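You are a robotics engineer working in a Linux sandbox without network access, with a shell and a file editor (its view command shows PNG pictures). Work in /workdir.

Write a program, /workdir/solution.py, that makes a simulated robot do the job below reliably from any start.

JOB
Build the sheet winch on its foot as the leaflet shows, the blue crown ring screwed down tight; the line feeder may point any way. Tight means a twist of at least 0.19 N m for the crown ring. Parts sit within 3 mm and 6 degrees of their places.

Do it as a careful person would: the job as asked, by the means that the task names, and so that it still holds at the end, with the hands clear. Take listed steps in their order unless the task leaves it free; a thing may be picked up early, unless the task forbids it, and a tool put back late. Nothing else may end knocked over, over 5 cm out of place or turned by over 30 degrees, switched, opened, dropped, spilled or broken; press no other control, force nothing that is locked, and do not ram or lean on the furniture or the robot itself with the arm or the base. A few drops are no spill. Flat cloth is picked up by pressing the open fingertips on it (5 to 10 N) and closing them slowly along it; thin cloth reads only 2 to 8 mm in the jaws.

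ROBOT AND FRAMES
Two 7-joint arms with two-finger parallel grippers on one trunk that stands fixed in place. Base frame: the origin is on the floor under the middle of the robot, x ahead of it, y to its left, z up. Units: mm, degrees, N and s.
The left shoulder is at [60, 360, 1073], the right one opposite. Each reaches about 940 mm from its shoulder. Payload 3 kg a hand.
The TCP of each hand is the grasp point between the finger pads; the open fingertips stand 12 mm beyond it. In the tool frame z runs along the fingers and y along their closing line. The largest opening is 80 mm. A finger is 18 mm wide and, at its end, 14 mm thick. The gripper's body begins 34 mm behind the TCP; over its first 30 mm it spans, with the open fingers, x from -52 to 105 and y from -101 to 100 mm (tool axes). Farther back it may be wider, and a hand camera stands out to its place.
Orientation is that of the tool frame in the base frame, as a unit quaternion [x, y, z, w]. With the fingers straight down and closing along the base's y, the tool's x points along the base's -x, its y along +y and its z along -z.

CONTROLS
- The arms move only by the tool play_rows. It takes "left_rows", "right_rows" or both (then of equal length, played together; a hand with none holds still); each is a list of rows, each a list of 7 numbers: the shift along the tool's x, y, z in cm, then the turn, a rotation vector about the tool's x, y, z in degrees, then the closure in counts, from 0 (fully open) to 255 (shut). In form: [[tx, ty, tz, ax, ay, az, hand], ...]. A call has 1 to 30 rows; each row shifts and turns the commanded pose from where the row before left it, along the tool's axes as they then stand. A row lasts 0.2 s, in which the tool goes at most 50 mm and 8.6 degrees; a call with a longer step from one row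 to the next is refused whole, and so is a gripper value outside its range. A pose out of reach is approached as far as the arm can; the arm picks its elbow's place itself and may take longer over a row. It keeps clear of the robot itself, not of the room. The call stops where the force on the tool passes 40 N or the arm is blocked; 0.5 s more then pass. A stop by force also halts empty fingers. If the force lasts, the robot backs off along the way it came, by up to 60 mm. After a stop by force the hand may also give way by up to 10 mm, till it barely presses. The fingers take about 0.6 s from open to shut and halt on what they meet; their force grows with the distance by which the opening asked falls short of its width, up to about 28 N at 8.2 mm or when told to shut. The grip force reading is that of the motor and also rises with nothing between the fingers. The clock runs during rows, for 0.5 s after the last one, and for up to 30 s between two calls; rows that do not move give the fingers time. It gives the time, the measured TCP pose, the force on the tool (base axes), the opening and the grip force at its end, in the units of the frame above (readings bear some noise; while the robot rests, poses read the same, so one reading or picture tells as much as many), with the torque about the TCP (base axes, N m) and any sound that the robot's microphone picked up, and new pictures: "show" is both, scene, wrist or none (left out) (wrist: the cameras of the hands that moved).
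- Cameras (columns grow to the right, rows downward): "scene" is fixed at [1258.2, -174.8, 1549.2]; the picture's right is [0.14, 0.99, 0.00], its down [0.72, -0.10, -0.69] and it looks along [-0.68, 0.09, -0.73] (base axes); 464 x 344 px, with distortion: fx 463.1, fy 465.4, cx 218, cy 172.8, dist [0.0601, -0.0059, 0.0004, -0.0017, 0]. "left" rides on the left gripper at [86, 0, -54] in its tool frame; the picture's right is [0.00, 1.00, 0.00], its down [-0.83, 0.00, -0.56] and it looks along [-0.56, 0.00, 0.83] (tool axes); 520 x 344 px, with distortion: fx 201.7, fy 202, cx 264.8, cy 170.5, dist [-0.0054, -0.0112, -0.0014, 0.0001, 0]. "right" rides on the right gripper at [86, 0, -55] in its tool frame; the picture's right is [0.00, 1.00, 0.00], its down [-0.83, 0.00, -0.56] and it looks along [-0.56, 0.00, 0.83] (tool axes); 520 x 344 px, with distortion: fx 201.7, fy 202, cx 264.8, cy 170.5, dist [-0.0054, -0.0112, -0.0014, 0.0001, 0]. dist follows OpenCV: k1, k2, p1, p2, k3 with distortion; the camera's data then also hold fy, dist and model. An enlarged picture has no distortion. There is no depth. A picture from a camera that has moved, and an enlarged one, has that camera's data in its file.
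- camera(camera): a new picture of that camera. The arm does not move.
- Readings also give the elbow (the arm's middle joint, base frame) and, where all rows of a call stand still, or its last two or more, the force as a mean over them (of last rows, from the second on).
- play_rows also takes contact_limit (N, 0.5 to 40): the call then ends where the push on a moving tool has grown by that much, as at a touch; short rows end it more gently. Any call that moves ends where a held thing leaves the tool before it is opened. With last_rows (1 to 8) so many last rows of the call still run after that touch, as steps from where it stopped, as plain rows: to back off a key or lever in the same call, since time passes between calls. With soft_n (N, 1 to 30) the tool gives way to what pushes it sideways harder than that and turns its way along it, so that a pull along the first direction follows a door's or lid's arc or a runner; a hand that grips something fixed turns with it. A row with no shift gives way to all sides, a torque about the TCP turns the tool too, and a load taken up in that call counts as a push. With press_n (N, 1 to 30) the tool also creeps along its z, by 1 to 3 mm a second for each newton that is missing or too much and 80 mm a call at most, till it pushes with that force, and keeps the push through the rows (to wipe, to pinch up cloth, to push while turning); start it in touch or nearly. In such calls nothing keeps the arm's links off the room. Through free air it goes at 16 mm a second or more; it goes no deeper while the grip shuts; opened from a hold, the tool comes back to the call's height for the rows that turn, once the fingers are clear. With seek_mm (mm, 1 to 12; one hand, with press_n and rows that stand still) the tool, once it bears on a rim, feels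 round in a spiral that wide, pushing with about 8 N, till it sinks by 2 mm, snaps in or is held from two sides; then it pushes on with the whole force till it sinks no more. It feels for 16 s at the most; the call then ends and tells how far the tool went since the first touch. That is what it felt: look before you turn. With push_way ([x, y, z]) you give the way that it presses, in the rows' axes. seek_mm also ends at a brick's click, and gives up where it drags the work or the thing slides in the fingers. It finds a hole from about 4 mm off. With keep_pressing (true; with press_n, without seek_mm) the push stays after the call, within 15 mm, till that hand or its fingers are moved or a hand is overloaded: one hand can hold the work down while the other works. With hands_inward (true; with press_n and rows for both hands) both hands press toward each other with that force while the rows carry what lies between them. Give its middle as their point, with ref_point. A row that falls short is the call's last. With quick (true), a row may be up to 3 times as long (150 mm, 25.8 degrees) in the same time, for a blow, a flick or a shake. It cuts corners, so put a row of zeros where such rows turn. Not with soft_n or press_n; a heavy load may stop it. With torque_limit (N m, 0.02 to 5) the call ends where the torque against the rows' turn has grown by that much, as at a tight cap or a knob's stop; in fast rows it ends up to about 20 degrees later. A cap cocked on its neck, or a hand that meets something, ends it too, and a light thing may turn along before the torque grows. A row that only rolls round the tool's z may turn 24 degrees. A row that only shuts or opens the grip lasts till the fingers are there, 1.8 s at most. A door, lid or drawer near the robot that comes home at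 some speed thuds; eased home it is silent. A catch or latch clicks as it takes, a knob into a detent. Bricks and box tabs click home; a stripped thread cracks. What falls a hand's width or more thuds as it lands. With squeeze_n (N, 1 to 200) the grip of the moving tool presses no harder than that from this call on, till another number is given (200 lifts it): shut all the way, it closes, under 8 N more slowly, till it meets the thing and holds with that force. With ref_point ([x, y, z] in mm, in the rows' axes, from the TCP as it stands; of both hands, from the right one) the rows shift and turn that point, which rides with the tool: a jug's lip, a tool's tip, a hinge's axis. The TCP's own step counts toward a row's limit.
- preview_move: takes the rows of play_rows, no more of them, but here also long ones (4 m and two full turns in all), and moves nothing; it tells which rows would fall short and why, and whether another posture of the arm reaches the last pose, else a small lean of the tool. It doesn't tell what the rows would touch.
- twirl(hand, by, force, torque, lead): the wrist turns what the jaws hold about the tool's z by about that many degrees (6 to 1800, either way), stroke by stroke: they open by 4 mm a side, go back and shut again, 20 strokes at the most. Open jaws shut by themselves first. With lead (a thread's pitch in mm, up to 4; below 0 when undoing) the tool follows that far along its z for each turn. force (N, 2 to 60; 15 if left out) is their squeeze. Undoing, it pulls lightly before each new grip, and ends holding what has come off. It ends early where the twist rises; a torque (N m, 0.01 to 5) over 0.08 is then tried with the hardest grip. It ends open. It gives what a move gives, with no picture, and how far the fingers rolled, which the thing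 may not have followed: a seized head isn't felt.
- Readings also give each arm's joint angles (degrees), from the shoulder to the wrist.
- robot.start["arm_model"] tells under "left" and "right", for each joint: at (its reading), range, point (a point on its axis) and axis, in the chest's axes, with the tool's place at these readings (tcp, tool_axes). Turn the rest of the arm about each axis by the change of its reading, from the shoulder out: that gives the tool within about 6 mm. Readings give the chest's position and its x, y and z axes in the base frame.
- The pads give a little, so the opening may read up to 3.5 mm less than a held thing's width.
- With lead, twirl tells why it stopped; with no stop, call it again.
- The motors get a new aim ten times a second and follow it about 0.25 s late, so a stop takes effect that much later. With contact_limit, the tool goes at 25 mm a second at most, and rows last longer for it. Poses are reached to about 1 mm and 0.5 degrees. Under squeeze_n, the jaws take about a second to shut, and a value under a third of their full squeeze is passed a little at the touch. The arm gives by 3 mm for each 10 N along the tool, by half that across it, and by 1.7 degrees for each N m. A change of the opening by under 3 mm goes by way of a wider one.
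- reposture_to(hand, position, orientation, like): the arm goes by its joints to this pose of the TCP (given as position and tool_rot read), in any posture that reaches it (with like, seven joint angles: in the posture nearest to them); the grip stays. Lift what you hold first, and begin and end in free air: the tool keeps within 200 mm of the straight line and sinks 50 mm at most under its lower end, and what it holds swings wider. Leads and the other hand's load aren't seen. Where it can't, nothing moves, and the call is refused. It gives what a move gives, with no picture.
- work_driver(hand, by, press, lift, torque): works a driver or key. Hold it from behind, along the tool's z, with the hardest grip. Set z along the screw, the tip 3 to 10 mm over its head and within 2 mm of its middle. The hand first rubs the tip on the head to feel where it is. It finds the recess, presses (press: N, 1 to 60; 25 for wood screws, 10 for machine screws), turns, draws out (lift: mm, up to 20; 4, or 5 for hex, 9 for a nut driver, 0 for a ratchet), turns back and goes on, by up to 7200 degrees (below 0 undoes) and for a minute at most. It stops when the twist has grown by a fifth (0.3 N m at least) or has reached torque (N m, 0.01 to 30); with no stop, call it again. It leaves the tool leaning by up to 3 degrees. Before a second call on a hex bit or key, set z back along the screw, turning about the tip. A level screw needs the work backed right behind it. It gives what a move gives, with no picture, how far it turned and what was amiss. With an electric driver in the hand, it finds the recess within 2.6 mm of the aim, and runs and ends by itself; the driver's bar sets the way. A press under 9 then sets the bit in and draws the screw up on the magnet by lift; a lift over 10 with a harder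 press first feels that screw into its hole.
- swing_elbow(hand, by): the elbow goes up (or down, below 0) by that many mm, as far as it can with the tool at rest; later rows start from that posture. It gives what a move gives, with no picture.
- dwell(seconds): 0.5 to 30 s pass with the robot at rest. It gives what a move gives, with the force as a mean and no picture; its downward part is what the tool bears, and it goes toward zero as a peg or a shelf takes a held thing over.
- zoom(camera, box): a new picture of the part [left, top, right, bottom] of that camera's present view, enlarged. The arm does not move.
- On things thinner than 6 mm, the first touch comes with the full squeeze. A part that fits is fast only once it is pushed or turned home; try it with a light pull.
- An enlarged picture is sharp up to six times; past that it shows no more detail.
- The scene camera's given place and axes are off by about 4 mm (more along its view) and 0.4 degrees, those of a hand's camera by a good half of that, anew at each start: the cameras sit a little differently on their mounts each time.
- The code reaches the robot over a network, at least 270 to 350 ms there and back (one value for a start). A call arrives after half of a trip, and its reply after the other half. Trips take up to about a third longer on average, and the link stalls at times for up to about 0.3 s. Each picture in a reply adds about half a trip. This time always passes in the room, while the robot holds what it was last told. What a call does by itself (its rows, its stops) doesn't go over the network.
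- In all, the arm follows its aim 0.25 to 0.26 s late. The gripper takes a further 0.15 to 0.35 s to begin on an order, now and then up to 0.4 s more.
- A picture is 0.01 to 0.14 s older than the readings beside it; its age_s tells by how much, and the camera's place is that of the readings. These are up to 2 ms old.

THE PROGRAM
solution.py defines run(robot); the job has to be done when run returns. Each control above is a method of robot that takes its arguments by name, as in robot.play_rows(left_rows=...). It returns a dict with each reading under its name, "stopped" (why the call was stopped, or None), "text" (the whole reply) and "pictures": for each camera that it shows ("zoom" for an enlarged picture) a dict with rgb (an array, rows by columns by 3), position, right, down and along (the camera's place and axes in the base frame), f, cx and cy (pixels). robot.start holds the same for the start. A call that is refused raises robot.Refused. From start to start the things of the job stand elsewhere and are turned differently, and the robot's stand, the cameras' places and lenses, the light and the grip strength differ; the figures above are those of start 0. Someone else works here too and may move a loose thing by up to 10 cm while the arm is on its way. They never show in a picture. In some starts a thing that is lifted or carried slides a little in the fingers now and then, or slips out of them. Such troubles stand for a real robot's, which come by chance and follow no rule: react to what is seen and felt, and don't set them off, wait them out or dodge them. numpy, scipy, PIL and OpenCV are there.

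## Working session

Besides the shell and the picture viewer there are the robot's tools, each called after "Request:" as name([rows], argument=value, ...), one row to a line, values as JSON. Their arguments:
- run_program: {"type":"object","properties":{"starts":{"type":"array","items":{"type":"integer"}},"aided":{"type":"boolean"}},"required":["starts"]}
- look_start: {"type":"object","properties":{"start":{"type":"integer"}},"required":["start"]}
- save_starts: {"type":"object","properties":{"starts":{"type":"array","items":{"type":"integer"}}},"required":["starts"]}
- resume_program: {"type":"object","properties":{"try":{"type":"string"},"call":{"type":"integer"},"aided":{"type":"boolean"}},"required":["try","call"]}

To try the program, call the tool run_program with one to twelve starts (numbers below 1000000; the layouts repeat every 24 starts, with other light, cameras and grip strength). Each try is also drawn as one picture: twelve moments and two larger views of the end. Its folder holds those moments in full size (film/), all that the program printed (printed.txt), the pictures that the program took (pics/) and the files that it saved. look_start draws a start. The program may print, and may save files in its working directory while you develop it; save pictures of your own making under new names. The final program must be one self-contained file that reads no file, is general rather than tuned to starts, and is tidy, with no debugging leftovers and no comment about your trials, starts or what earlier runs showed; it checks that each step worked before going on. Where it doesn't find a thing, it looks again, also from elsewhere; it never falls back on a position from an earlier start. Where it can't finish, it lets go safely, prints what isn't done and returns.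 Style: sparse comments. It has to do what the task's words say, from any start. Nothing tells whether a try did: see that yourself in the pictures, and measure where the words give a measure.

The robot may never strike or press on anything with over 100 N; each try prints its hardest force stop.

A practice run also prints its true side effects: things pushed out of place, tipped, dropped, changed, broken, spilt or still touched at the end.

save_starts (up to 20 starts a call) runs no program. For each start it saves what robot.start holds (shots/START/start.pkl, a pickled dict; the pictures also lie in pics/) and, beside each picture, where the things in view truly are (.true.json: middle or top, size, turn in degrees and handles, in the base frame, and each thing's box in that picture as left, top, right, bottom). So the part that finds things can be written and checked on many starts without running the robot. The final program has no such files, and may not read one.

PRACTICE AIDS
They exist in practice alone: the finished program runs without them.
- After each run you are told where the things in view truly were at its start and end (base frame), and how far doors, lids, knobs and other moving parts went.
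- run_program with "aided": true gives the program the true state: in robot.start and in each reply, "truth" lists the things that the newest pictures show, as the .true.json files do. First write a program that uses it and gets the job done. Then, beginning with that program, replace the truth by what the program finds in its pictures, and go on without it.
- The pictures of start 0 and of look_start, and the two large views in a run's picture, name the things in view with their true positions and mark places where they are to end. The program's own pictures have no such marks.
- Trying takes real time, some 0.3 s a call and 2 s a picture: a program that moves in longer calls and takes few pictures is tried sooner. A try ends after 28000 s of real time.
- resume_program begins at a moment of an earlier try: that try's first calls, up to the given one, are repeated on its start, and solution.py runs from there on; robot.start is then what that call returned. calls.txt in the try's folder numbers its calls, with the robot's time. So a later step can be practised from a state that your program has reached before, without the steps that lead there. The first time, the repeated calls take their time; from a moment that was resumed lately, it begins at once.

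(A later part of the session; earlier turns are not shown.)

```bash
cd /workdir; cat dev/p1_base.py dev/p2_shapes.py
```

```text
"""Builds the sheet winch on its foot, in the leaflet's order, and screws the crown ring tight."""
from copy import copy
from dataclasses import dataclass, field
from functools import lru_cache, partial
from itertools import islice, product

import cv2
import numpy as np
from scipy.spatial.transform import Rotation

DOWN = np.diag([-1.0, 1.0, -1.0])
UP = np.array([0.0, 0.0, 1.0])


class Trouble(Exception):
    """A step did not work."""


class Lost(Trouble):
    """A thing cannot be found."""


# ---------------------------------------------------------------- frames

def frame(position=(0, 0, 0), axes=np.eye(3)):
    position, axes = np.asarray(position, float), np.asarray(axes, float)
    out = np.zeros(np.broadcast_shapes(position.shape[:-1], axes.shape[:-2]) + (4, 4))
    out[..., :3, :3], out[..., :3, 3], out[..., 3, 3] = axes, position, 1
    return out


def spin(vector):
    """Rotation matrices of rotation vectors in degrees."""
    vector = np.asarray(vector, float)
    return Rotation.from_rotvec(vector.reshape(-1, 3), degrees=True).as_matrix().reshape(vector.shape + (3,))


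def turn(axis, degrees):
    return frame(axes=spin(np.multiply.outer(degrees, np.eye(3)["xyz".index(axis)])))


def rotation_vector(axes):
    return Rotation.from_matrix(axes).as_rotvec(degrees=True)


def inverse(pose):
    return np.linalg.inv(pose)


def apply(pose, points):
    return points @ np.swapaxes(pose[..., :3, :3], -1, -2) + pose[..., None, :3, 3]


def shifted(pose, by):
    return frame(by) @ pose


def norm(vectors):
    return np.linalg.norm(vectors, axis=-1)


def unit(vectors):
    return vectors / np.maximum(norm(vectors), 1e-9)[..., None]


def grid(*axes):
    return np.stack(np.meshgrid(*axes, indexing="ij"), -1).reshape(-1, len(axes)).astype(float)


def tool_pose(position, angles):
    """Angles: yaw about the vertical, lean of the closing line, tilt about it (camera side up)."""
    angles = np.asarray(angles, float)
    axes = Rotation.from_euler("ZXY", angles.reshape(-1, 3) * [-1, 1, 1], degrees=True).as_matrix()
    return frame(position, DOWN @ axes.reshape(angles.shape + (3,)))


def slant(pose):
    """Angle of a frame's z axis from the vertical."""
    return np.degrees(np.arccos(np.clip(pose[..., 2, 2], -1, 1)))


# ---------------------------------------------------------------- shapes

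def beyond(*gaps):
    """Signed distance from a solid, given the gaps to its pairs of faces."""
    return np.sqrt(sum(np.maximum(gap, 0) ** 2 for gap in gaps)) + np.minimum(np.maximum.reduce(gaps), 0)


def circle(radius, z, x=0, y=0, count=25):
    angles = np.linspace(0, 2 * np.pi, count)
    return np.c_[x + radius * np.cos(angles), y + radius * np.sin(angles), np.full(count, z)]


def strokes(line, weight):
    """Rows of middle, direction and weight for the pieces of a polyline."""
    return np.c_[(line[1:] + line[:-1]) / 2, unit(np.diff(line, axis=0)), np.full(len(line) - 1, weight)]


def straight(start, end, weight):
    return strokes(np.linspace(start, end, int(np.clip(norm(end - start) / 3, 3, 24))), weight)


@dataclass
class Tube:
    inner: float
    outer: float
    low: float
    high: float
    x: float = 0
    y: float = 0

    def distance(self, points):
        radius = np.hypot(points[..., 0] - self.x, points[..., 1] - self.y)
        across = np.maximum(radius - self.outer, self.inner - radius) if self.inner else radius - self.outer
        return beyond(across, np.maximum(self.low - points[..., 2], points[..., 2] - self.high))

    def edges(self, eye):
        near, far = (self.high, self.low) if eye[2] > self.low else (self.low, self.high)
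        centre, out = np.array([self.x, self.y, 0]), []
        for radius in filter(None, (self.inner, self.outer)):
            count = int(np.clip(2.4 * radius, 25, 65))
            out += [strokes(circle(radius, near, self.x, self.y, count), 1),
                    strokes(circle(radius, far, self.x, self.y, count), FAINT)]
        way = (eye - centre)[:2]
        if norm(way) > self.outer:
            for angle in np.arctan2(way[1], way[0]) + np.arccos(self.outer / norm(way)) * np.array([-1, 1]):
                side = centre + self.outer * np.array([np.cos(angle), np.sin(angle), 0])
                out.append(straight(side + near * UP, side + far * UP, FAINT))
        return np.vstack(out)

    def gleams(self, eye):
        """Lines of light and shade along a shiny rod."""
        angles = np.arctan2(eye[1], eye[0]) + np.arcsin(np.linspace(-0.75, 0.75, 7))
        sides = self.outer * np.c_[np.cos(angles), np.sin(angles), 0 * angles]
        return np.vstack([straight(side + (self.low + 1) * UP, side + (self.high - 1) * UP, 0.6) for side in sides])


class Box:
    def __init__(self, xs, ys, zs, pose=np.eye(4)):
        spans = np.array([xs, ys, zs], float)
        self.half = np.ptp(spans, axis=1) / 2
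        self.pose = pose @ frame(spans.mean(1))
        self.seen_from = {}

    def distance(self, points):
        return beyond(*np.moveaxis(np.abs((points - self.pose[:3, 3]) @ self.pose[:3, :3]) - self.half, -1, 0))

    def edges(self, eye):
        up = np.sign((eye - self.pose[:3, 3]) @ self.pose[:3, 2] + self.half[2])
        if up not in self.seen_from:
            signs = grid([-1, 1], [-1, 1], [-1, 1])
            corners = apply(self.pose, signs * self.half)
            self.seen_from[up] = np.vstack([
                straight(corners[i], corners[j], 1 if signs[i, 2] == signs[j, 2] == up else FAINT)
                for i in range(8) for j in range(i) if np.sum(signs[i] != signs[j]) == 1])
        return self.seen_from[up]

    def balls(self, radius):
        """Rows of centre and radius for balls that fill the box."""
        spans = [np.linspace(-h, h, int(np.ceil(1.3 * h / radius)) + 1) for h in np.maximum(self.half - radius, 0)]
        centres = apply(self.pose, grid(*spans))
        return np.c_[centres, np.full(len(centres), radius)]


@dataclass(eq=False)
class Kind:
    """A shape, with z up from its underside.

    `colours` bounds the log ratios red/green, blue/green and own/surrounding brightness at the points `face`.
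    `bulk` holds solids that are in the way but show no sure edges; `holes` are cut out of it all.
    """
    name: str
    solids: list
    radius: float = 0
    height: float = 0
    face: np.ndarray = None
    colours: list = None
    bulk: list = field(default_factory=list)
    holes: list = field(default_factory=list)

    def distance(self, points):
        outside = np.minimum.reduce([solid.distance(points) for solid in self.solids + self.bulk])
        return np.maximum.reduce([outside, *(-hole.distance(points) for hole in self.holes)])

    def edges(self, eye):
        return np.vstack([solid.edges(eye) for solid in self.solids])


@dataclass(eq=False)
class Thing:
    kind: Kind
    pose: np.ndarray
    match: float = 0

    @property
    def place(self):
        return self.pose[:3, 3]

    @property
    def lying(self):
        return abs(self.pose[2, 2]) < 0.6

    @property
    def centre(self):
        rim = self.rim()
        return (rim.max(0) + rim.min(0)) / 2

    def rim(self):
        """Points on all its edges."""
        return apply(self.pose, self.edges(self.place + 9000 * UP)[:, :3])

    def edges(self, eye, held=False):
        """Rows of middle, direction and weight, in its own frame."""
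        eye = apply(inverse(self.pose), eye[None])[0]
        edges = self.kind.edges(eye)
        if self.lying and self.kind in PARTS or held and self.kind is PIN:
            edges[:, 6] = 1
        if self.lying and self.kind in RODS and not held:
            edges[np.abs(edges[:, 5]) > 0.9, 6] = 2.7
            edges = np.vstack([edges, self.kind.solids[0].gleams(eye)])
        return edges

    def face(self):
        """Points where it shows its colour."""
        if self.lying and self.kind in PARTS and self.kind is not FEEDER:
            axis = np.outer(np.linspace(0.15, 0.85, 12), self.kind.height * UP)
            return apply(self.pose, axis) + 0.6 * self.kind.radius * UP
        return apply(self.pose, self.kind.face)

    def distance(self, points, limit):
        """Signed distance of points, cut off at `limit`."""
        local = (points - self.place) @ self.pose[:3, :3]
        near = np.maximum(np.abs(local[..., 0]), np.abs(local[..., 1])) < self.kind.radius + limit
        near &= local[..., 2] < self.kind.height + limit
        out = np.full(near.shape, limit, float)
        if near.any():
            out[near] = np.minimum(self.kind.distance(local[near]), out[near])
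        return out


class Pads:
    """The edges of the finger pads that the hand's camera sees."""
    ENDS = np.array([[9, 1, 9, 9, 13, 9], [9, 9.3, -5, 9, 9.3, 8], [9, 14.1, -5, 9, 14.1, 8], [9, 1, -6, 9, 9, -6],
                     [-9, 1, -6, -9, 8, -6], [-8, 0, -6, 8, 0, -6], [-8, 8.2, -6, 8, 8.2, -6], [9, 0, -6, 9, 0, 1]])

    def __init__(self, opening):
        ends = self.ENDS.reshape(-1, 2, 3) + [0, opening / 2, 0]
        self.lines = np.vstack([strokes(np.linspace(*pair, 9) * [1, sign, 1], 1) for pair in ends for sign in (-1, 1)])

    def edges(self, eye):
        return self.lines


def finger_boxes(opening):
    """Boxes of the fingers in the tool frame, each with the radius of its corners."""
    return [(Box((-width, width), sign * (opening / 2 + np.array([0, thickness])), span), radius) for sign in (-1, 1)
            for width, thickness, span, radius in ((9, 14, (-5, 12), 3), (10, 20, (-15, -3), 5), (11, 26, (-36, -13), 7))]


BODY_BOXES = [(Box((-19, 19), (-101, 101), (-105, -34)), 13), (Box((-26, 26), (-86, 86), (-108, -80)), 14),
              (Box((-32, 32), (-44, 44), (-108, -72)), 18), (Box((-52, -19), (-17, 17), (-82, -45)), 8),
              (Box((79, 103), (-12, 12), (-80, -52)), 6), (Box((30, 80), (-6, 6), (-100, -70)), 6),
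              (Box((-46, 46), (-46, 46), (-200, -106)), 30), (Box((-36, 36), (-92, 92), (-165, -104)), 16)]
TABLE = 725.0
FAINT = 0.3
GREY, ANY, ORANGE = [(-0.13, 0.12), (-0.14, 0.13)], [(-9, 9)], [(0.05, 0.55), (-1.1, -0.25)]
PIN = Kind("gear pin", [Tube(0, 5, 1.1, 26.3)], 5, 27, circle(2, 27), [(-0.08, 0.08), (-0.07, 0.1)] + ANY)
GEAR = Kind("gear", [Tube(5.4, 18.8, 0, 14.3), Tube(5.4, 6.3, 0, 14.3)], 19, 14, circle(11, 14), ORANGE + ANY)
THRUST = Kind("thrust ring", [Tube(13.4, 25, 0, 8)], 25, 8, circle(19, 8), GREY + [(0.15, 9)])
CAGE = Kind("roller cage", [Tube(14, 19.2, 0, 22)], 20, 22, circle(16.5, 22), GREY + [(-9, 0.1)])
SPACER = Kind("bearing spacer", [Tube(13.5, 18.5, 0, 10)], 18.5, 10, circle(16, 10), [(0.5, 9)] + ANY + ANY)
DRUM = Kind("drum", [Tube(0, 62, 0, 27), Tube(20.3, 28.1, 44, 80)], 63, 80, circle(24, 80), GREY + ANY,
            [Tube(0, 50, 20, 35), Tube(0, 38, 20, 42)])
JAW = Kind("tailing jaw", [Tube(13.6, 38, 0, 18), Tube(13.6, 21.7, 18, 26.7)], 38, 27, circle(30, 18), GREY + [(-9, 0)])
FEEDER = Kind("line feeder", [Tube(13.5, 21, 0, 8), Box((20, 46.8), (-6.2, 6.2), (3, 8)),
                              Box((41.5, 46.8), (-6.2, 6.2), (-22, 3))], 47, 8, circle(17, 8), [(-0.15, 0.2), (-0.25, 0.13)] + ANY)
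FEEDER_RING = Kind("feeder ring", FEEDER.solids[:1], 21, 8, FEEDER.face, FEEDER.colours)
SHAFT = Kind("drive shaft", [Tube(0, 7, 0, 126), Tube(0, 10.2, 126, 140)], 10.5, 140, circle(8.5, 140), GREY + ANY)
CROWN = Kind("crown ring", [Tube(13.5, 23.1, 0, 18)], 24, 18, circle(18, 18), [(-9, -0.2), (0.1, 9)] + ANY)
PARTS = (DRUM, JAW, CROWN, SPACER, THRUST, GEAR, FEEDER, CAGE, SHAFT, PIN)
RODS = (PIN, SHAFT)
REVERSIBLE = (CROWN, SPACER, THRUST, GEAR, CAGE, PIN)
FOOT = Kind("foot", [Box((-94.5, 94.5), (-84.4, 84.4), (0, 10.5)), Tube(0, 61.7, 11.5, 22), Tube(0, 13, 41, 147),
                     Tube(8.1, 11.9, 147, 148.2), *[Tube(0, 6.2, 21.9, 22, x) for x in (-37, 37)]],
            95, 148, circle(52, 22), ORANGE + ANY,
            [Box((-93, 93), (-83, 83), (0, 12)), Tube(0, 16, 22, 41), *[Tube(0, 9, 0, 18, x, y) for x, y in grid([-81, 81], [-70, 70])]],
            [Tube(0, 6.5, 12, 30, x) for x in (-37, 37)])
BLOCK = Kind("parts block", [Box((-110, 110), (-28, 28), (0, 19)), Tube(0, 20.8, 19, 40.5, 70.5), Tube(0, 11, 40.5, 46.5, 70.5),
                             *[Tube(0, 5.6, 18.9, 19, x) for x in (-85, -40)]], 110, 47, circle(20, 19, -15), ORANGE + ANY,
             holes=[Tube(0, 6.5, 4, 30, x) for x in (-85, -40)])
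PUMP = Kind("pump housing", [Tube(0, 61.5, 0, 5), Tube(0, 34, 5, 21), Tube(7.7, 10.5, 21, 55.5)], 85, 56, circle(42, 5), GREY + ANY,
            [Tube(70, 84, 0, 22)])
SPOT = Kind("changed spot", [Tube(0, 20, -6, 6)], 20, 6, circle(8, 0))
LEAN = frame([0, -2, 1]) @ turn("x", 60.6)
# The second box of the leaflet is its dark picture of the winch from above.
LEAFLET = Kind("leaflet", [Box((-210, 210), (0, 300), (-3, 0), LEAN), Box((102, 179), (15, 83.5), (-0.1, 0), LEAN)], 900, 1500,
               apply(LEAN, grid(np.arange(-195, 200, 15), [20, 45], [0])), [(-0.05, 0.15), (-0.3, 0)] + ANY,
               [Box((-210, 800), (0, 300), (-100, -2), LEAN), Box((-900, 900), (240, 500), (0, 1500))])
# Heights of the bench, the foot's plate, the parts block and the foot's flange.
LEVELS = np.array([0, 12, 19, 22])


def overturn(kind):
    return frame(kind.height * UP) @ turn("x", 180.0)


def side_pitch(kind):
    return 88.5 if kind is SHAFT else 90


def standing(yaws=(0,)):
    return frame(TABLE * UP) @ turn("z", np.array(yaws, float))


def laid(kind, pitch, yaws, lifts=(0,), spun=0):
    """Poses of a part that is spun about its axis, pitched and yawed, over the origin and `lifts` above the bench."""
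    pose = turn("y", float(pitch)) @ turn("z", float(spun))
    rim = np.vstack([Thing(kind, pose).rim(), apply(pose, np.outer([0, kind.height], UP))])
    pose = shifted(pose, -np.r_[(rim.max(0) + rim.min(0))[:2] / 2, rim[:, 2].min()])
    return np.array([frame((TABLE + lift) * UP) @ turn("z", yaw) @ pose for yaw, lift in grid(yaws, lifts)])
```

```bash
cd /workdir; sed -n 272,322p dev/p6_job.py; cat dev/p4_arm.py dev/p5_plan.py
```

```text
        spread = [2, 2, 0.7, 1.5, 1.5, 1.5] if part.kind is FEEDER else [2, 2, 0, 0, 0, yaw_spread(posed) / 3]
        seen = refine(posed, [picture], trust * np.array(spread), others)
        if seen.match - off_colour(seen, [picture], others) < 0.2:
            raise Trouble(f"the {part.kind.name} is not where it was")
        tool = seen.pose @ grip.tool
        for gap in (depth + 4, 5, 0):
            if arm.creep(shifted(tool, gap * way), 6) and (gap or norm((arm.pose - tool)[:3, 3]) > 2.5):
                raise Trouble(f"the fingers met something on their way to the {part.kind.name}")
        arm.expect(arm.fingers(0))
        if abs(arm.opening + 1 - grip.width) > 3:
            arm.fingers(grip.opening)
            raise Trouble(f"the fingers missed the {part.kind.name}")
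        self.loose.remove(part)
        held = inverse(arm.pose) @ seen.pose
        arm.held = Thing(part.kind, shifted(held, [0, inverse(grip.tool)[1, 3] - held[1, 3], 0]))
        arm.expect(arm.move(shifted(arm.aim, 30 * way), 8))

    def look_in_hand(self, arm):
        """Measures how the part sits between the fingers. Returns how far its edges have moved."""
        picture = arm.look(apply(arm.pose, arm.held.rim()), 15)
        before = Thing(arm.held.kind, picture.tool @ arm.held.pose)
        pivot = frame(apply(picture.tool, 5 * UP[None])[0]) @ turn("z", arm.angles(arm.pose)[0])
        yaw = float(before.kind is FEEDER or before.lying)
        seen = refine(before, [picture], [0.6, 0.3, 0.5, 0.5, 0.7, yaw], self.things(), pivot)
        pitches = np.arange(-40.0, 41, 10) if seen.match < 0.3 and before.kind is not PIN else [0.0]
        # How far a pin has sunk cannot be seen from straight above.
        sag = 3 * norm(unit(picture.pose[:3, 3] - before.centre)[:2]) if before.kind is PIN else 3
        spread = [0.6, 0.3, sag, 1 + yaw, 3.5, yaw]
        if before.kind is FEEDER:
            pivot, spread = picture.tool @ frame(5 * UP), [2, 0.4, 2, 4, 3.5, 5]
        slid = max((refine(Thing(before.kind, pivot @ turn("y", pitch) @ inverse(pivot) @ before.pose), [picture],
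                           spread, self.things(), pivot, 14) for pitch in pitches), key=lambda fit: fit.match)
        if slid.match > seen.match + (0.07 if len(pitches) == 1 else 0.12):
            seen = slid
        if seen.match < 0.15:
            return np.inf
        arm.held = Thing(seen.kind, inverse(picture.tool) @ seen.pose)
        return norm(apply(seen.pose @ inverse(before.pose), before.rim()) - before.rim()).max()

    def hover(self, arm, goal):
        """Brings the held part over its goal. Returns the pose that it is to get, and the height at which to let go."""
        for _ in range(3):
            costs, (drop,) = goal.costs(arm, arm.held.kind, [arm.grip()], self.things(), 1.5 if goal.entry else 5)
            if np.isinf(costs).all():
                raise Trouble(f"the {arm.held.kind.name} cannot reach its place as it is held")
            pose = goal.poses[costs.argmin()]
            over = shifted(pose @ arm.grip().tool, (goal.entry + 18) * UP)
            if norm((over - arm.pose)[:3, 3]) > 15 or np.abs(over - arm.pose)[:3, :3].max() > 0.15:
                self.travel(arm, over)
            if self.look_in_hand(arm) < 4:
                return pose, drop


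# ---------------------------------------------------------------- arms

# Balls of the forearm: share of the way from the wrist to the elbow, offset along the wrist's axis, radius.
FOREARM = np.array([[0, 20, 46], [0, -35, 50], [0, -85, 48], [0.18, -85, 38], [0.36, -60, 45], [0.58, 0, 60], [0.8, 0, 62]])
LINK_RADII = np.r_[FOREARM[:, 2], 50, 46]


class Arm:
    """One arm: its kinematics, its readings and the pose that it was last told."""

    def __init__(self, robot, side):
        self.robot, self.side = robot, side
        self.sign = 1 if side == "right" else -1
        start = robot.start
        model = start["arm_model"][side]
        chest = frame(start["chest position"], np.transpose(start["chest axes"]))
        self.zero = np.array(model["at"])
        self.limits = np.array(model["range"]).T
        self.pivots = apply(chest, np.array(model["point"]))
        self.axes = np.array(model["axis"]) @ chest[:3, :3].T
        self.zero_tool = chest @ frame(model["tcp"], np.transpose(model["tool_axes"]))
        self.shoulder = self.pivots[0]
        self.closure = 0
        self.mount_error = np.eye(4)
        self.lens = start["pictures"][side]
        self.foot = self.held = None
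        self.bias = np.zeros(3)
        self.read(start)
        self.aim = self.pose

    def read(self, reply):
        side = self.side
        self.reply = reply
        self.pose = frame(reply[side + "_position"] + self.bias, Rotation.from_quat(reply[side + "_tool_rot"]).as_matrix())
        self.force = np.array(reply.get(side + "_mean force", reply[side + "_wrist_force"]))
        self.opening = reply[side + "_opening"]
        self.joints = np.array(reply[side + "_joint angles"])
        return reply

    def angles(self, poses):
        """Yaw, lean and tilt, with the yaw wound into the wrist's range."""
        axes = DOWN @ poses[..., :3, :3]
        angles = np.degrees(np.stack([np.arctan2(axes[..., 0, 1], axes[..., 1, 1]), np.arcsin(np.clip(axes[..., 2, 1], -1, 1)),
                                      np.arctan2(-axes[..., 2, 0], axes[..., 2, 2])], -1))
        low = 70 * self.sign - 180
        angles[..., 0] = (angles[..., 0] - low) % 360 + low
        return angles

    def forward(self, joints):
        pose = np.tile(np.eye(4), (len(joints), 1, 1))
        pivots, axes = [], []
        for i, (pivot, axis) in enumerate(zip(self.pivots, self.axes)):
            pivots.append(pose[:, :3, :3] @ pivot + pose[:, :3, 3])
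            axes.append(pose[:, :3, :3] @ axis)
            rotation = spin(np.outer(joints[:, i] - self.zero[i], axis))
            pose = pose @ frame(pivot - rotation @ pivot, rotation)
        return pose @ self.zero_tool, np.stack(pivots, 1), np.stack(axes, 1)

    def links(self, joints):
        """Centres of the balls that stand for the forearm and the wrist."""
        tools, pivots, axes = self.forward(joints)
        wrist, elbow = pivots[:, 5:6], pivots[:, 3:4]
        forearm = wrist + FOREARM[:, :1] * (elbow - wrist) + FOREARM[:, 1:2] * axes[:, 5:6]
        return np.concatenate([forearm, apply(tools, np.outer([-235, -175], UP))], 1)

    def solve(self, poses):
        """Joint angles with the elbow straight up, and the degrees left to the nearest limit."""
        way = poses[:, :3, 3] - 220 * poses[:, :3, 2] - self.shoulder
        joints = np.tile([0.0, 20, 0, 100, 0, 60, 0], (len(poses), 1))
        joints[:, 0] = self.sign * np.degrees(np.arctan2(way[:, 1], way[:, 0]))
        joints[:, 6] = joints[:, 0] - self.sign * self.angles(poses)[:, 0]
        for _ in range(14):
            at, pivots, axes = self.forward(joints)
            error = np.c_[(poses[:, :3, 3] - at[:, :3, 3]) / 300,
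                          np.radians(rotation_vector(poses[:, :3, :3] @ at[:, :3, :3].transpose(0, 2, 1)))]
            rates = np.concatenate([np.cross(axes, at[:, None, :3, 3] - pivots) / 300, axes], 2)
            rates[:, 2] = 0
            square = rates.transpose(0, 2, 1) @ rates + 0.002 * np.eye(6)
            step = np.degrees(rates @ np.linalg.solve(square, error[..., None]))[..., 0]
            joints = np.clip(joints + step / np.maximum(1, np.abs(step).max(1, keepdims=True) / 25), *self.limits)
        room = np.minimum(joints - self.limits[0], self.limits[1] - joints)
        room[:, 3] = np.minimum(joints[:, 3] - 30, room[:, 3])
        return joints, np.where(norm(error) < 0.01, room.min(1), -90)

    def play(self, poses, **options):
        """Runs the tool through these poses. Returns why it stopped, or None."""
        for first in range(0, len(poses), 30):
            rows = []
            for pose in poses[first:first + 30]:
                step = inverse(self.aim) @ pose
                rows.append([*(step[:3, 3] / 10).tolist(), *rotation_vector(step[:3, :3]).tolist(), self.closure])
                self.aim = pose
            reply = self.read(self.robot.play_rows(**{self.side + "_rows": rows}, **options))
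            if reply["stopped"] or "press_n" in options or "soft_n" in options:
                self.aim = self.pose
            if reply["stopped"]:
                return reply["stopped"]
        return None

    def spaced(self, corners, step, ease=True):
        """Rows' poses along these corners, at most `step` mm apart."""
        corners = np.array(corners)
        values = np.c_[corners[:, :3, 3], self.angles(corners)]
        legs = np.diff(values, axis=0)
        ends = np.r_[0, np.cumsum(np.maximum(norm(legs[:, :3]) / step, np.abs(legs[:, 3:]).sum(1) / 8) + 1e-6)]
        count = int(np.ceil(ends[-1])) + (2 if ease and ends[-1] > 1 else 0)
        weights = np.minimum(1, np.minimum(np.arange(count) + 1, count - np.arange(count)) / (3 if ease else 1))
        places = np.cumsum(weights) / weights.sum() * ends[-1]
        values = np.stack([np.interp(places, ends, column) for column in values.T], 1)
        return tool_pose(values[:, :3], values[:, 3:])

    def move(self, pose, step=40, **options):
        return self.play(self.spaced([self.aim, pose], step, ease=step > 10), **options)

    def set_opening(self, width):
        self.closure = int(np.clip(round(255 * (1 - width / 80)), 0, 255))

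    def fingers(self, width, **options):
        self.set_opening(width)
        return self.play([self.aim] * 2, **options)

    def go(self, pose, **options):
        """A move through free air."""
        if norm(pose[:3, 3] - self.aim[:3, 3]) > 0.5 or norm(self.angles(pose) - self.angles(self.aim)) > 0.5:
            self.expect(self.move(pose, **options))
        if norm(pose[:3, 3] - self.pose[:3, 3]) > 10:
            self.aim = self.pose
            raise Trouble(f"the {self.side} arm fell short")

    def swing(self, pose, joints):
        """A long move through free air. It goes by the joints, since the elbow wanders in long rows."""
        if np.abs(joints - self.joints).max() > 15:
            orientation = Rotation.from_matrix(pose[:3, :3]).as_quat().tolist()
            try:
                reply = self.read(self.robot.reposture_to(hand=self.side, position=(pose[:3, 3] - self.bias).tolist(),
                                                          orientation=orientation, like=joints.tolist()))
                self.aim = self.pose if reply["stopped"] else pose
                self.expect(reply["stopped"])
            except self.robot.Refused:
                count = 2 + int(np.abs(joints - self.joints) @ [0.4, 0.4, 0.4, 0.3, 0.15, 0.15, 0.13])
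                self.expect(self.play(self.forward(np.linspace(self.joints, joints, count))[0]))
        self.go(pose)

    def grip(self):
        """The grip that it has on the held part."""
        return Grip(inverse(self.held.pose), self.opening + 1, play=9)

    def expect(self, stopped):
        if stopped:
            raise Trouble(f"the {self.side} arm stopped: {stopped}")

    def creep(self, pose, limit, step=4.5):
        """A short, guarded move that makes up for the arm's present lag."""
        lag = self.aim @ inverse(self.pose)
        lag = frame(self.aim[:3, 3] - self.pose[:3, 3] + pose[:3, 3], lag[:3, :3] @ pose[:3, :3])
        return self.move(lag, step, contact_limit=limit)

    def picture(self, box):
        reply = self.robot.zoom(camera=self.side, box=[int(round(value)) for value in box])
        picture = Picture(reply["pictures"]["zoom"], self)
        # The tool's reading has a steady offset that the camera's place does not share.
        change = 0.2 * (picture.tool - self.pose)[:3, 3]
        self.bias, self.pose = self.bias + change, shifted(self.pose, change)
        return picture

    def look(self, points, margin=20, detail=2.6):
        """An enlarged picture round these points, with at most `detail` pixels to the millimetre."""
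        local = apply(inverse(self.pose @ CAMERA), points)
        depth = np.maximum(local[:, 2:], 30)
        pixels = [self.lens["cx"], self.lens["cy"]] + self.lens["f"] * local[:, :2] / depth
        size = np.array(self.lens["rgb"].shape[1::-1])
        span = np.ptp(pixels, axis=0) + 2 * margin * self.lens["f"] / depth.mean()
        span = size * np.clip(max(*span / size, self.lens["f"] / depth.mean() / detail), 0.18, 1)
        low = np.clip((pixels.max(0) + pixels.min(0) - span) / 2, 0, size - span)
        return self.picture([*low, *low + span])


# ---------------------------------------------------------------- planning

@dataclass(eq=False)
class Grip:
    """The tool's pose in a part's frame, the part's width there, and the room between it and the open fingers."""
    tool: np.ndarray
    width: float
    cost: float = 0
    play: float = 10

    @property
    def opening(self):
        return self.width + self.play


def pinch(tilt, floor, ahead=0):
    """Tool pose with the pads on the z axis and the fingers' lowest corner at the height `floor`."""
    cos, sin = np.cos(np.radians(tilt)), np.sin(np.radians(tilt))
    return tool_pose([7 * sin + ahead * cos, 0, floor + 12 * cos + 9 * abs(sin)], [0, 0, tilt])


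def round_grips(width, floor, tilts=(-15, 0, 10, 20, 25, 30, 35, 42, 50), ahead=0, cost=0):
    return [Grip(pinch(tilt, floor, ahead), width, cost + 0.08 * abs(tilt - 5) + 0.2 * max(tilt - 30, 0)) for tilt in tilts]


def side_grips(width, heights, tilts=((0, -32), (0, -27), (0, 0), (180, 0), (180, 44), (180, 50))):
    """Grips across a part on its side, at these heights along its axis. The tilted ones can stand it up."""
    return [Grip(on_side(height, width) @ turn("z", float(yaw)) @ pinch(tilt, max(width / 2 - 9, 1.2)), width, 3)
            for height, (yaw, tilt) in product(heights, tilts)]


def end_grips(kind, width, tilts=(0,)):
    """Grips on both ends of a part on its side."""
    lying = on_side(kind.height / 2, width) @ turn("z", 90.0)
    return [Grip(lying @ pinch(tilt, max(width / 2 - 9, 1.5), ahead), kind.height, 8) for tilt, ahead in grid(tilts, [-6, 0, 6])]


def on_side(height, width):
    """The frame of the bench, under this height of a part on its side, in the part's frame."""
    return inverse(frame([height, 0, width / 2]) @ turn("y", -90.0))


def jaw_rim_grips():
    """Grips across the whole jaw when it lies upside down."""
    return [Grip(overturn(JAW) @ pinch(tilt, floor), 76, 6 + floor / 4, 4) for tilt, floor in grid([-48, -40, -32, 0, 40, 48, 56], [8, 13])]


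def feeder_grips():
    """Grips on both faces of the feeder's ring, and across its ring, its arm and its leg from either face."""
    over = overturn(FEEDER)
    grips = [Grip(frame(4 * UP) @ turn("z", way) @ turn("x", side) @ pinch(0, 7), 8, 5) for way, side in grid(circling(36), [-90, 90])]
    for tilt, side in grid(np.arange(-60, 61, 10), [0, 180]):
        cost = 0.08 * abs(tilt)
        grips += [Grip(face @ turn("z", side + spun) @ pinch(tilt, floor), 42, cost + abs(spun) / 30 + (floor > 0))
                  for face in (np.eye(4), over) for spun, floor in grid(np.arange(-54, 55, 18), [-2, 2])]
        grips += [Grip(face @ frame([x, 0, 0]) @ turn("z", side) @ pinch(tilt, floor), 12.4, cost + 5)
                  for face, x, floor in ((np.eye(4), 37, -2), (over, 38, 2), (over, 43, 14), (over, 43, 21))]
    return grips


@lru_cache
def cramped_feeder_grips():
    """Leaning grips across the feeder's ring, and grips with one finger in its bore."""
    grips = []
    for face, side in product((np.eye(4), overturn(FEEDER)), (0, 180)):
        grips += [Grip(face @ turn("z", side + spun) @ frame(4 * UP) @ turn("x", lean) @ pinch(tilt, -3), 42, 10 + abs(lean) / 2, 6)
                  for spun, lean, tilt in grid(np.arange(-54, 55, 9), [-8, -4, 0, 4, 8], np.arange(-30, 31, 5))]
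        grips += [Grip(face @ turn("z", way) @ frame([0, 15.5, 0]) @ turn("z", float(side)) @ pinch(tilt, 1.5), 10.9, 12, 6)
                  for way, tilt in grid(np.arange(-50, 231, 10), np.arange(-35, 36, 5))]
    return grips


GRIPS = {PIN: round_grips(10, 13, ahead=4) + round_grips(10, 16, ahead=4, cost=4),
         GEAR: round_grips(37, 2.5, ahead=4), THRUST: round_grips(50, 2),
         CAGE: round_grips(39.5, 6), SPACER: round_grips(37, 2), JAW: round_grips(44, 19.5) + jaw_rim_grips(),
         DRUM: round_grips(56.5, 56, (0, 15, 30, 40, 50)), SHAFT: round_grips(21, 128),
         CROWN: round_grips(47.5, 4), FEEDER: feeder_grips()}
SIDE_GRIPS = {PIN: side_grips(10, (16, 20)) + end_grips(PIN, 10), SHAFT: side_grips(14, (85, 105)),
              JAW: round_grips(44, 19.5, (-50, -42, -35, 56), cost=3),
              **{kind: side_grips(GRIPS[kind][0].width, [kind.height / 2 + 3]) + end_grips(kind, GRIPS[kind][0].width)
                 for kind in (GEAR, THRUST, CAGE, SPACER, CROWN)}}
FINE_SPINS = turn("z", circling(120))
SPINS = FINE_SPINS[::4]


@lru_cache
def hand_balls(opening):
    return np.vstack([box.balls(radius) + [0, 0, 0, 2] for box, radius in BODY_BOXES]
                     + [box.balls(radius) for box, radius in finger_boxes(opening)])


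def gaps(centres, radii, things, limit):
    """For each row of balls, the least gap to these things, cut off at `limit`."""
    least = np.full(len(centres), float(limit))
    for thing in things:
        least = np.minimum(least, (thing.distance(centres, limit + radii) - radii).min(1))
    return least


def hand_gaps(tools, opening, things, limit):
    balls = hand_balls(round(opening))
    return gaps(apply(tools, balls[:, :3]), balls[:, 3], things, limit)


def raised(poses, height):
    return shifted(poses, np.maximum(height - poses[..., 2, 3], 0)[..., None] * UP)


def link_gaps(arm, joints, things, limit):
    centres = arm.links(joints)
    return np.minimum(gaps(centres, LINK_RADII, things, limit), (centres[..., 2] - LINK_RADII).min(1) - TABLE)


def reach_costs(arm, tools, things, slack=0):
    """Grows as the arm nears a joint's limit or a thing; infinite where it cannot stand."""
    joints, room = arm.solve(tools)
    gap = link_gaps(arm, joints, things, 40)
    return np.where((gap > 10 - slack) & (room > 3 - slack), 0.25 * np.maximum(25 - room, 0) + 0.3 * (40 - gap), np.inf)


def stand_costs(arm, poses, grips, things, lifts=0, slack=0):
    """For each pose of a part and each grip, the cost of coming down to it and rising from it."""
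    tools = shifted(poses[:, None] @ np.array([grip.tool for grip in grips]), np.multiply.outer(lifts, UP)).reshape(-1, 4, 4)
    openings = np.tile([grip.opening for grip in grips], len(poses))
    overhangs = [thing for thing in things if thing.kind in PARTS and thing.rim()[:, 2].max() > TABLE + 110]
    costs = np.where(tools[:, 2, 2] < -0.4, 0.01 * np.abs(arm.angles(tools)[:, 0] - arm.angles(arm.aim)[0]), np.inf)
    for opening in np.unique(openings):
        balls, rows = hand_balls(round(opening)), np.flatnonzero((openings == opening) & np.isfinite(costs))
        for batch in np.array_split(rows, 1 + len(rows) // 400) if len(rows) else ():
            lowest = (apply(tools[batch], balls[:, :3])[..., 2] - balls[:, 3]).min(1)
            gap = hand_gaps(tools[batch], opening, things, 12)
            for rise in (25, 50, 80):
                clear = np.flatnonzero(gap > -slack)
                gap[clear] = np.minimum(gap[clear], hand_gaps(shifted(tools[batch[clear]], rise * UP), opening, overhangs, 12))
            lack = np.maximum(0.9 - np.minimum(gap, lowest - TABLE), 0)
            costs[batch] += np.where(lack <= slack, 0.8 * (12 - gap) + 12 / np.maximum(gap, 1) + 20 * lack, np.inf)
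    for stands in (tools, raised(tools, 990)):
        rows = np.flatnonzero(np.isfinite(costs))
        if len(rows):
            costs[rows] += reach_costs(arm, stands[rows], things, slack)
    return costs.reshape(len(poses), -1)


@dataclass
class Goal:
    """Where a part is to go: its poses, any of which will do, and how far above them its guide begins."""
    poses: np.ndarray
    entry: float = 0
    post: Thing = None

    def drop(self, grip):
        """How far above its seat the part must be let go, for the hand to stay clear of the post."""
        if self.post is None:
            return 0
        drops = np.arange(self.entry, -2, -2).clip(0)
        clear = hand_gaps(shifted(self.poses[0] @ grip.tool, drops[:, None] * UP), grip.opening, [self.post], 9) > 2.5
        return drops[max(np.cumprod(clear).sum() - 1, 0)]

    def costs(self, arm, kind, grips, things, slack=0):
        """The cost for each of the poses and each grip, and for each grip the height at which it lets go."""
        drops = np.array([self.drop(grip) for grip in grips], float)
        costs = stand_costs(arm, self.poses, grips, things, drops, slack)
        for extra in (15, 30):
            stuck = np.flatnonzero(np.isinf(costs).all(0) & (drops + 7 <= self.entry))
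            if len(stuck):
                drops[stuck] += 3
                costs[:, stuck] = extra + stand_costs(arm, self.poses, [grips[i] for i in stuck], things, drops[stuck], slack)
        costs[:, drops > np.clip(self.entry - 5, 0, 80)] = np.inf
        return costs + drops * (0.25 if kind in (DRUM, SHAFT) else 0.02), drops


@dataclass(eq=False)
class Pick:
    """A way to take a part; `pose` is the part's pose with the spin that suits the grip."""
    arm: Arm
    grip: Grip
    pose: np.ndarray
    cost: float

    @property
    def tool(self):
        return self.pose @ self.grip.tool


def picks(arm, part, things, tried, cramped):
    """The ways in which an arm can take a part; `cramped` ones leave less room. Those like the ones `tried` cost more."""
    kind = part.kind
    tipped = kind in SIDE_GRIPS and 25 < slant(part.pose) < 155
    poses = part.pose[None] if kind is FEEDER else part.pose @ FINE_SPINS[::6 if tipped else 2]
    if kind in REVERSIBLE and tipped:
        poses = np.concatenate([poses, poses @ overturn(kind)])
    grips = GRIPS[kind] + SIDE_GRIPS.get(kind, []) * int(tipped)
    if cramped:
        if tipped and kind is not JAW:
            width, tilts = SIDE_GRIPS[kind][0].width, np.arange(-56, 57, 7)
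            heights = np.arange(10, 120, 15) if kind is SHAFT else kind.height * np.array([0.5, 0.85])
            ends = side_grips(21, [133], grid([0, 180], tilts)) if kind is SHAFT else end_grips(kind, width, tilts)
            grips = grips + side_grips(width, heights, grid([0, 180], tilts)) + ends
        grips = [Grip(grip.tool, grip.width, grip.cost + 8, min(grip.play, 5)) for grip in grips] + (cramped_feeder_grips() if kind is FEEDER else [])
    costs = stand_costs(arm, poses, grips, things, slack=1.2 * cramped)
    for earlier in tried:
        tools = poses[:, None] @ np.array([grip.tool for grip in grips])
        costs += 10 * (earlier.arm is arm) * (np.abs(tools - earlier.tool)[..., :3, :3].max((2, 3)) < 0.4)
    return [Pick(arm, grip, pose, cost + grip.cost) for grip, cost, pose in zip(grips, costs.min(0), poses[costs.argmin(0)])
            if np.isfinite(cost) and hand_gaps(grip.tool[None], grip.opening, [Thing(kind, np.eye(4))], 5)[0] > 1.2]


def routes(options, kind, goal_for, things):
    """For each arm and each pose of its goal, the best pick that gets a part there: (cost, pick, pose), best first."""
    found = []
    for arm in dict.fromkeys(pick.arm for pick in options):
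        own, goal = [pick for pick in options if pick.arm is arm], goal_for(arm)
        costs = goal.costs(arm, kind, [pick.grip for pick in own], things)[0] + [pick.cost for pick in own]
        found += [(row.min(), own[row.argmin()], pose) for row, pose in zip(costs, goal.poses) if np.isfinite(row.min())]
    return sorted(found, key=lambda route: route[0])


def shoves(arm, part, things):
    """Ways to push a part along with the shut fingertips: (pick for the first pose, the tool's shift, the part's)."""
    shut, rim = Grip(np.eye(4), 0, play=0), part.rim()
    tools = tool_pose(np.zeros(3), grid(circling(24), [-15, 0, 15], np.arange(-50, 51, 12.5)))
    tips = hand_balls(0)[hand_balls(0)[:, 2] > 0]
    centres = apply(tools, tips[:, :3])
    lows = (centres[..., 2] - tips[:, 3]).min(1)
    tools = shifted(tools, np.c_[part.centre[:2] - centres[..., :2].mean(1), rim[:, 2].min() + 2 - lows])
    ways = circle(1, 0, count=17)[1:] @ turn("z", np.degrees(np.arctan2(*part.pose[1::-1, 2])))[:3, :3].T
    for way in ways:
        leads = np.arange(100, 0, -2)
        line = np.r_[part.centre[:2], rim[:, 2].min() + 9] - np.outer(leads, way)
        starts = shifted(tools, -(8 + leads[np.argmax(part.distance(line, 20) < 12)]) * way)
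        costs = stand_costs(arm, starts, [shut], [part, *things], slack=1.2)[:, 0]
        for run in range(10, 130, 15):
            rows = np.flatnonzero(np.isfinite(costs))
            if not len(rows) or min(thing.distance(rim + (run - 9) * way + 4 * UP, 1).min() for thing in things) < -1.5:
                break
            onward = stand_costs(arm, shifted(starts[rows], run * way), [shut], things, slack=1.2)[:, 0]
            costs[rows] = np.maximum(costs[rows], onward)
            if run > 10 and np.isfinite(costs.min()):
                yield Pick(arm, shut, starts[costs.argmin()], costs.min()), run * way, (run - 9) * way


def rests_aside(kind):
    """Groups of poses in which a part can be set down, the handiest first."""
    yaws = circling(18)
    if kind is FEEDER:
        return [laid(kind, pitch, yaws) for pitch in (-19.5, 90, 180)]
    return [standing(yaws)] * (kind is not SHAFT) + [laid(kind, -side_pitch(kind), yaws)] * (kind in SIDE_GRIPS)


def covers(upper, lower):
    """Whether one thing is in the way of lifting another."""
    return upper.distance(lower.rim() + np.arange(6, 50, 3)[:, None, None] * UP, 1).min() < -1.5
```

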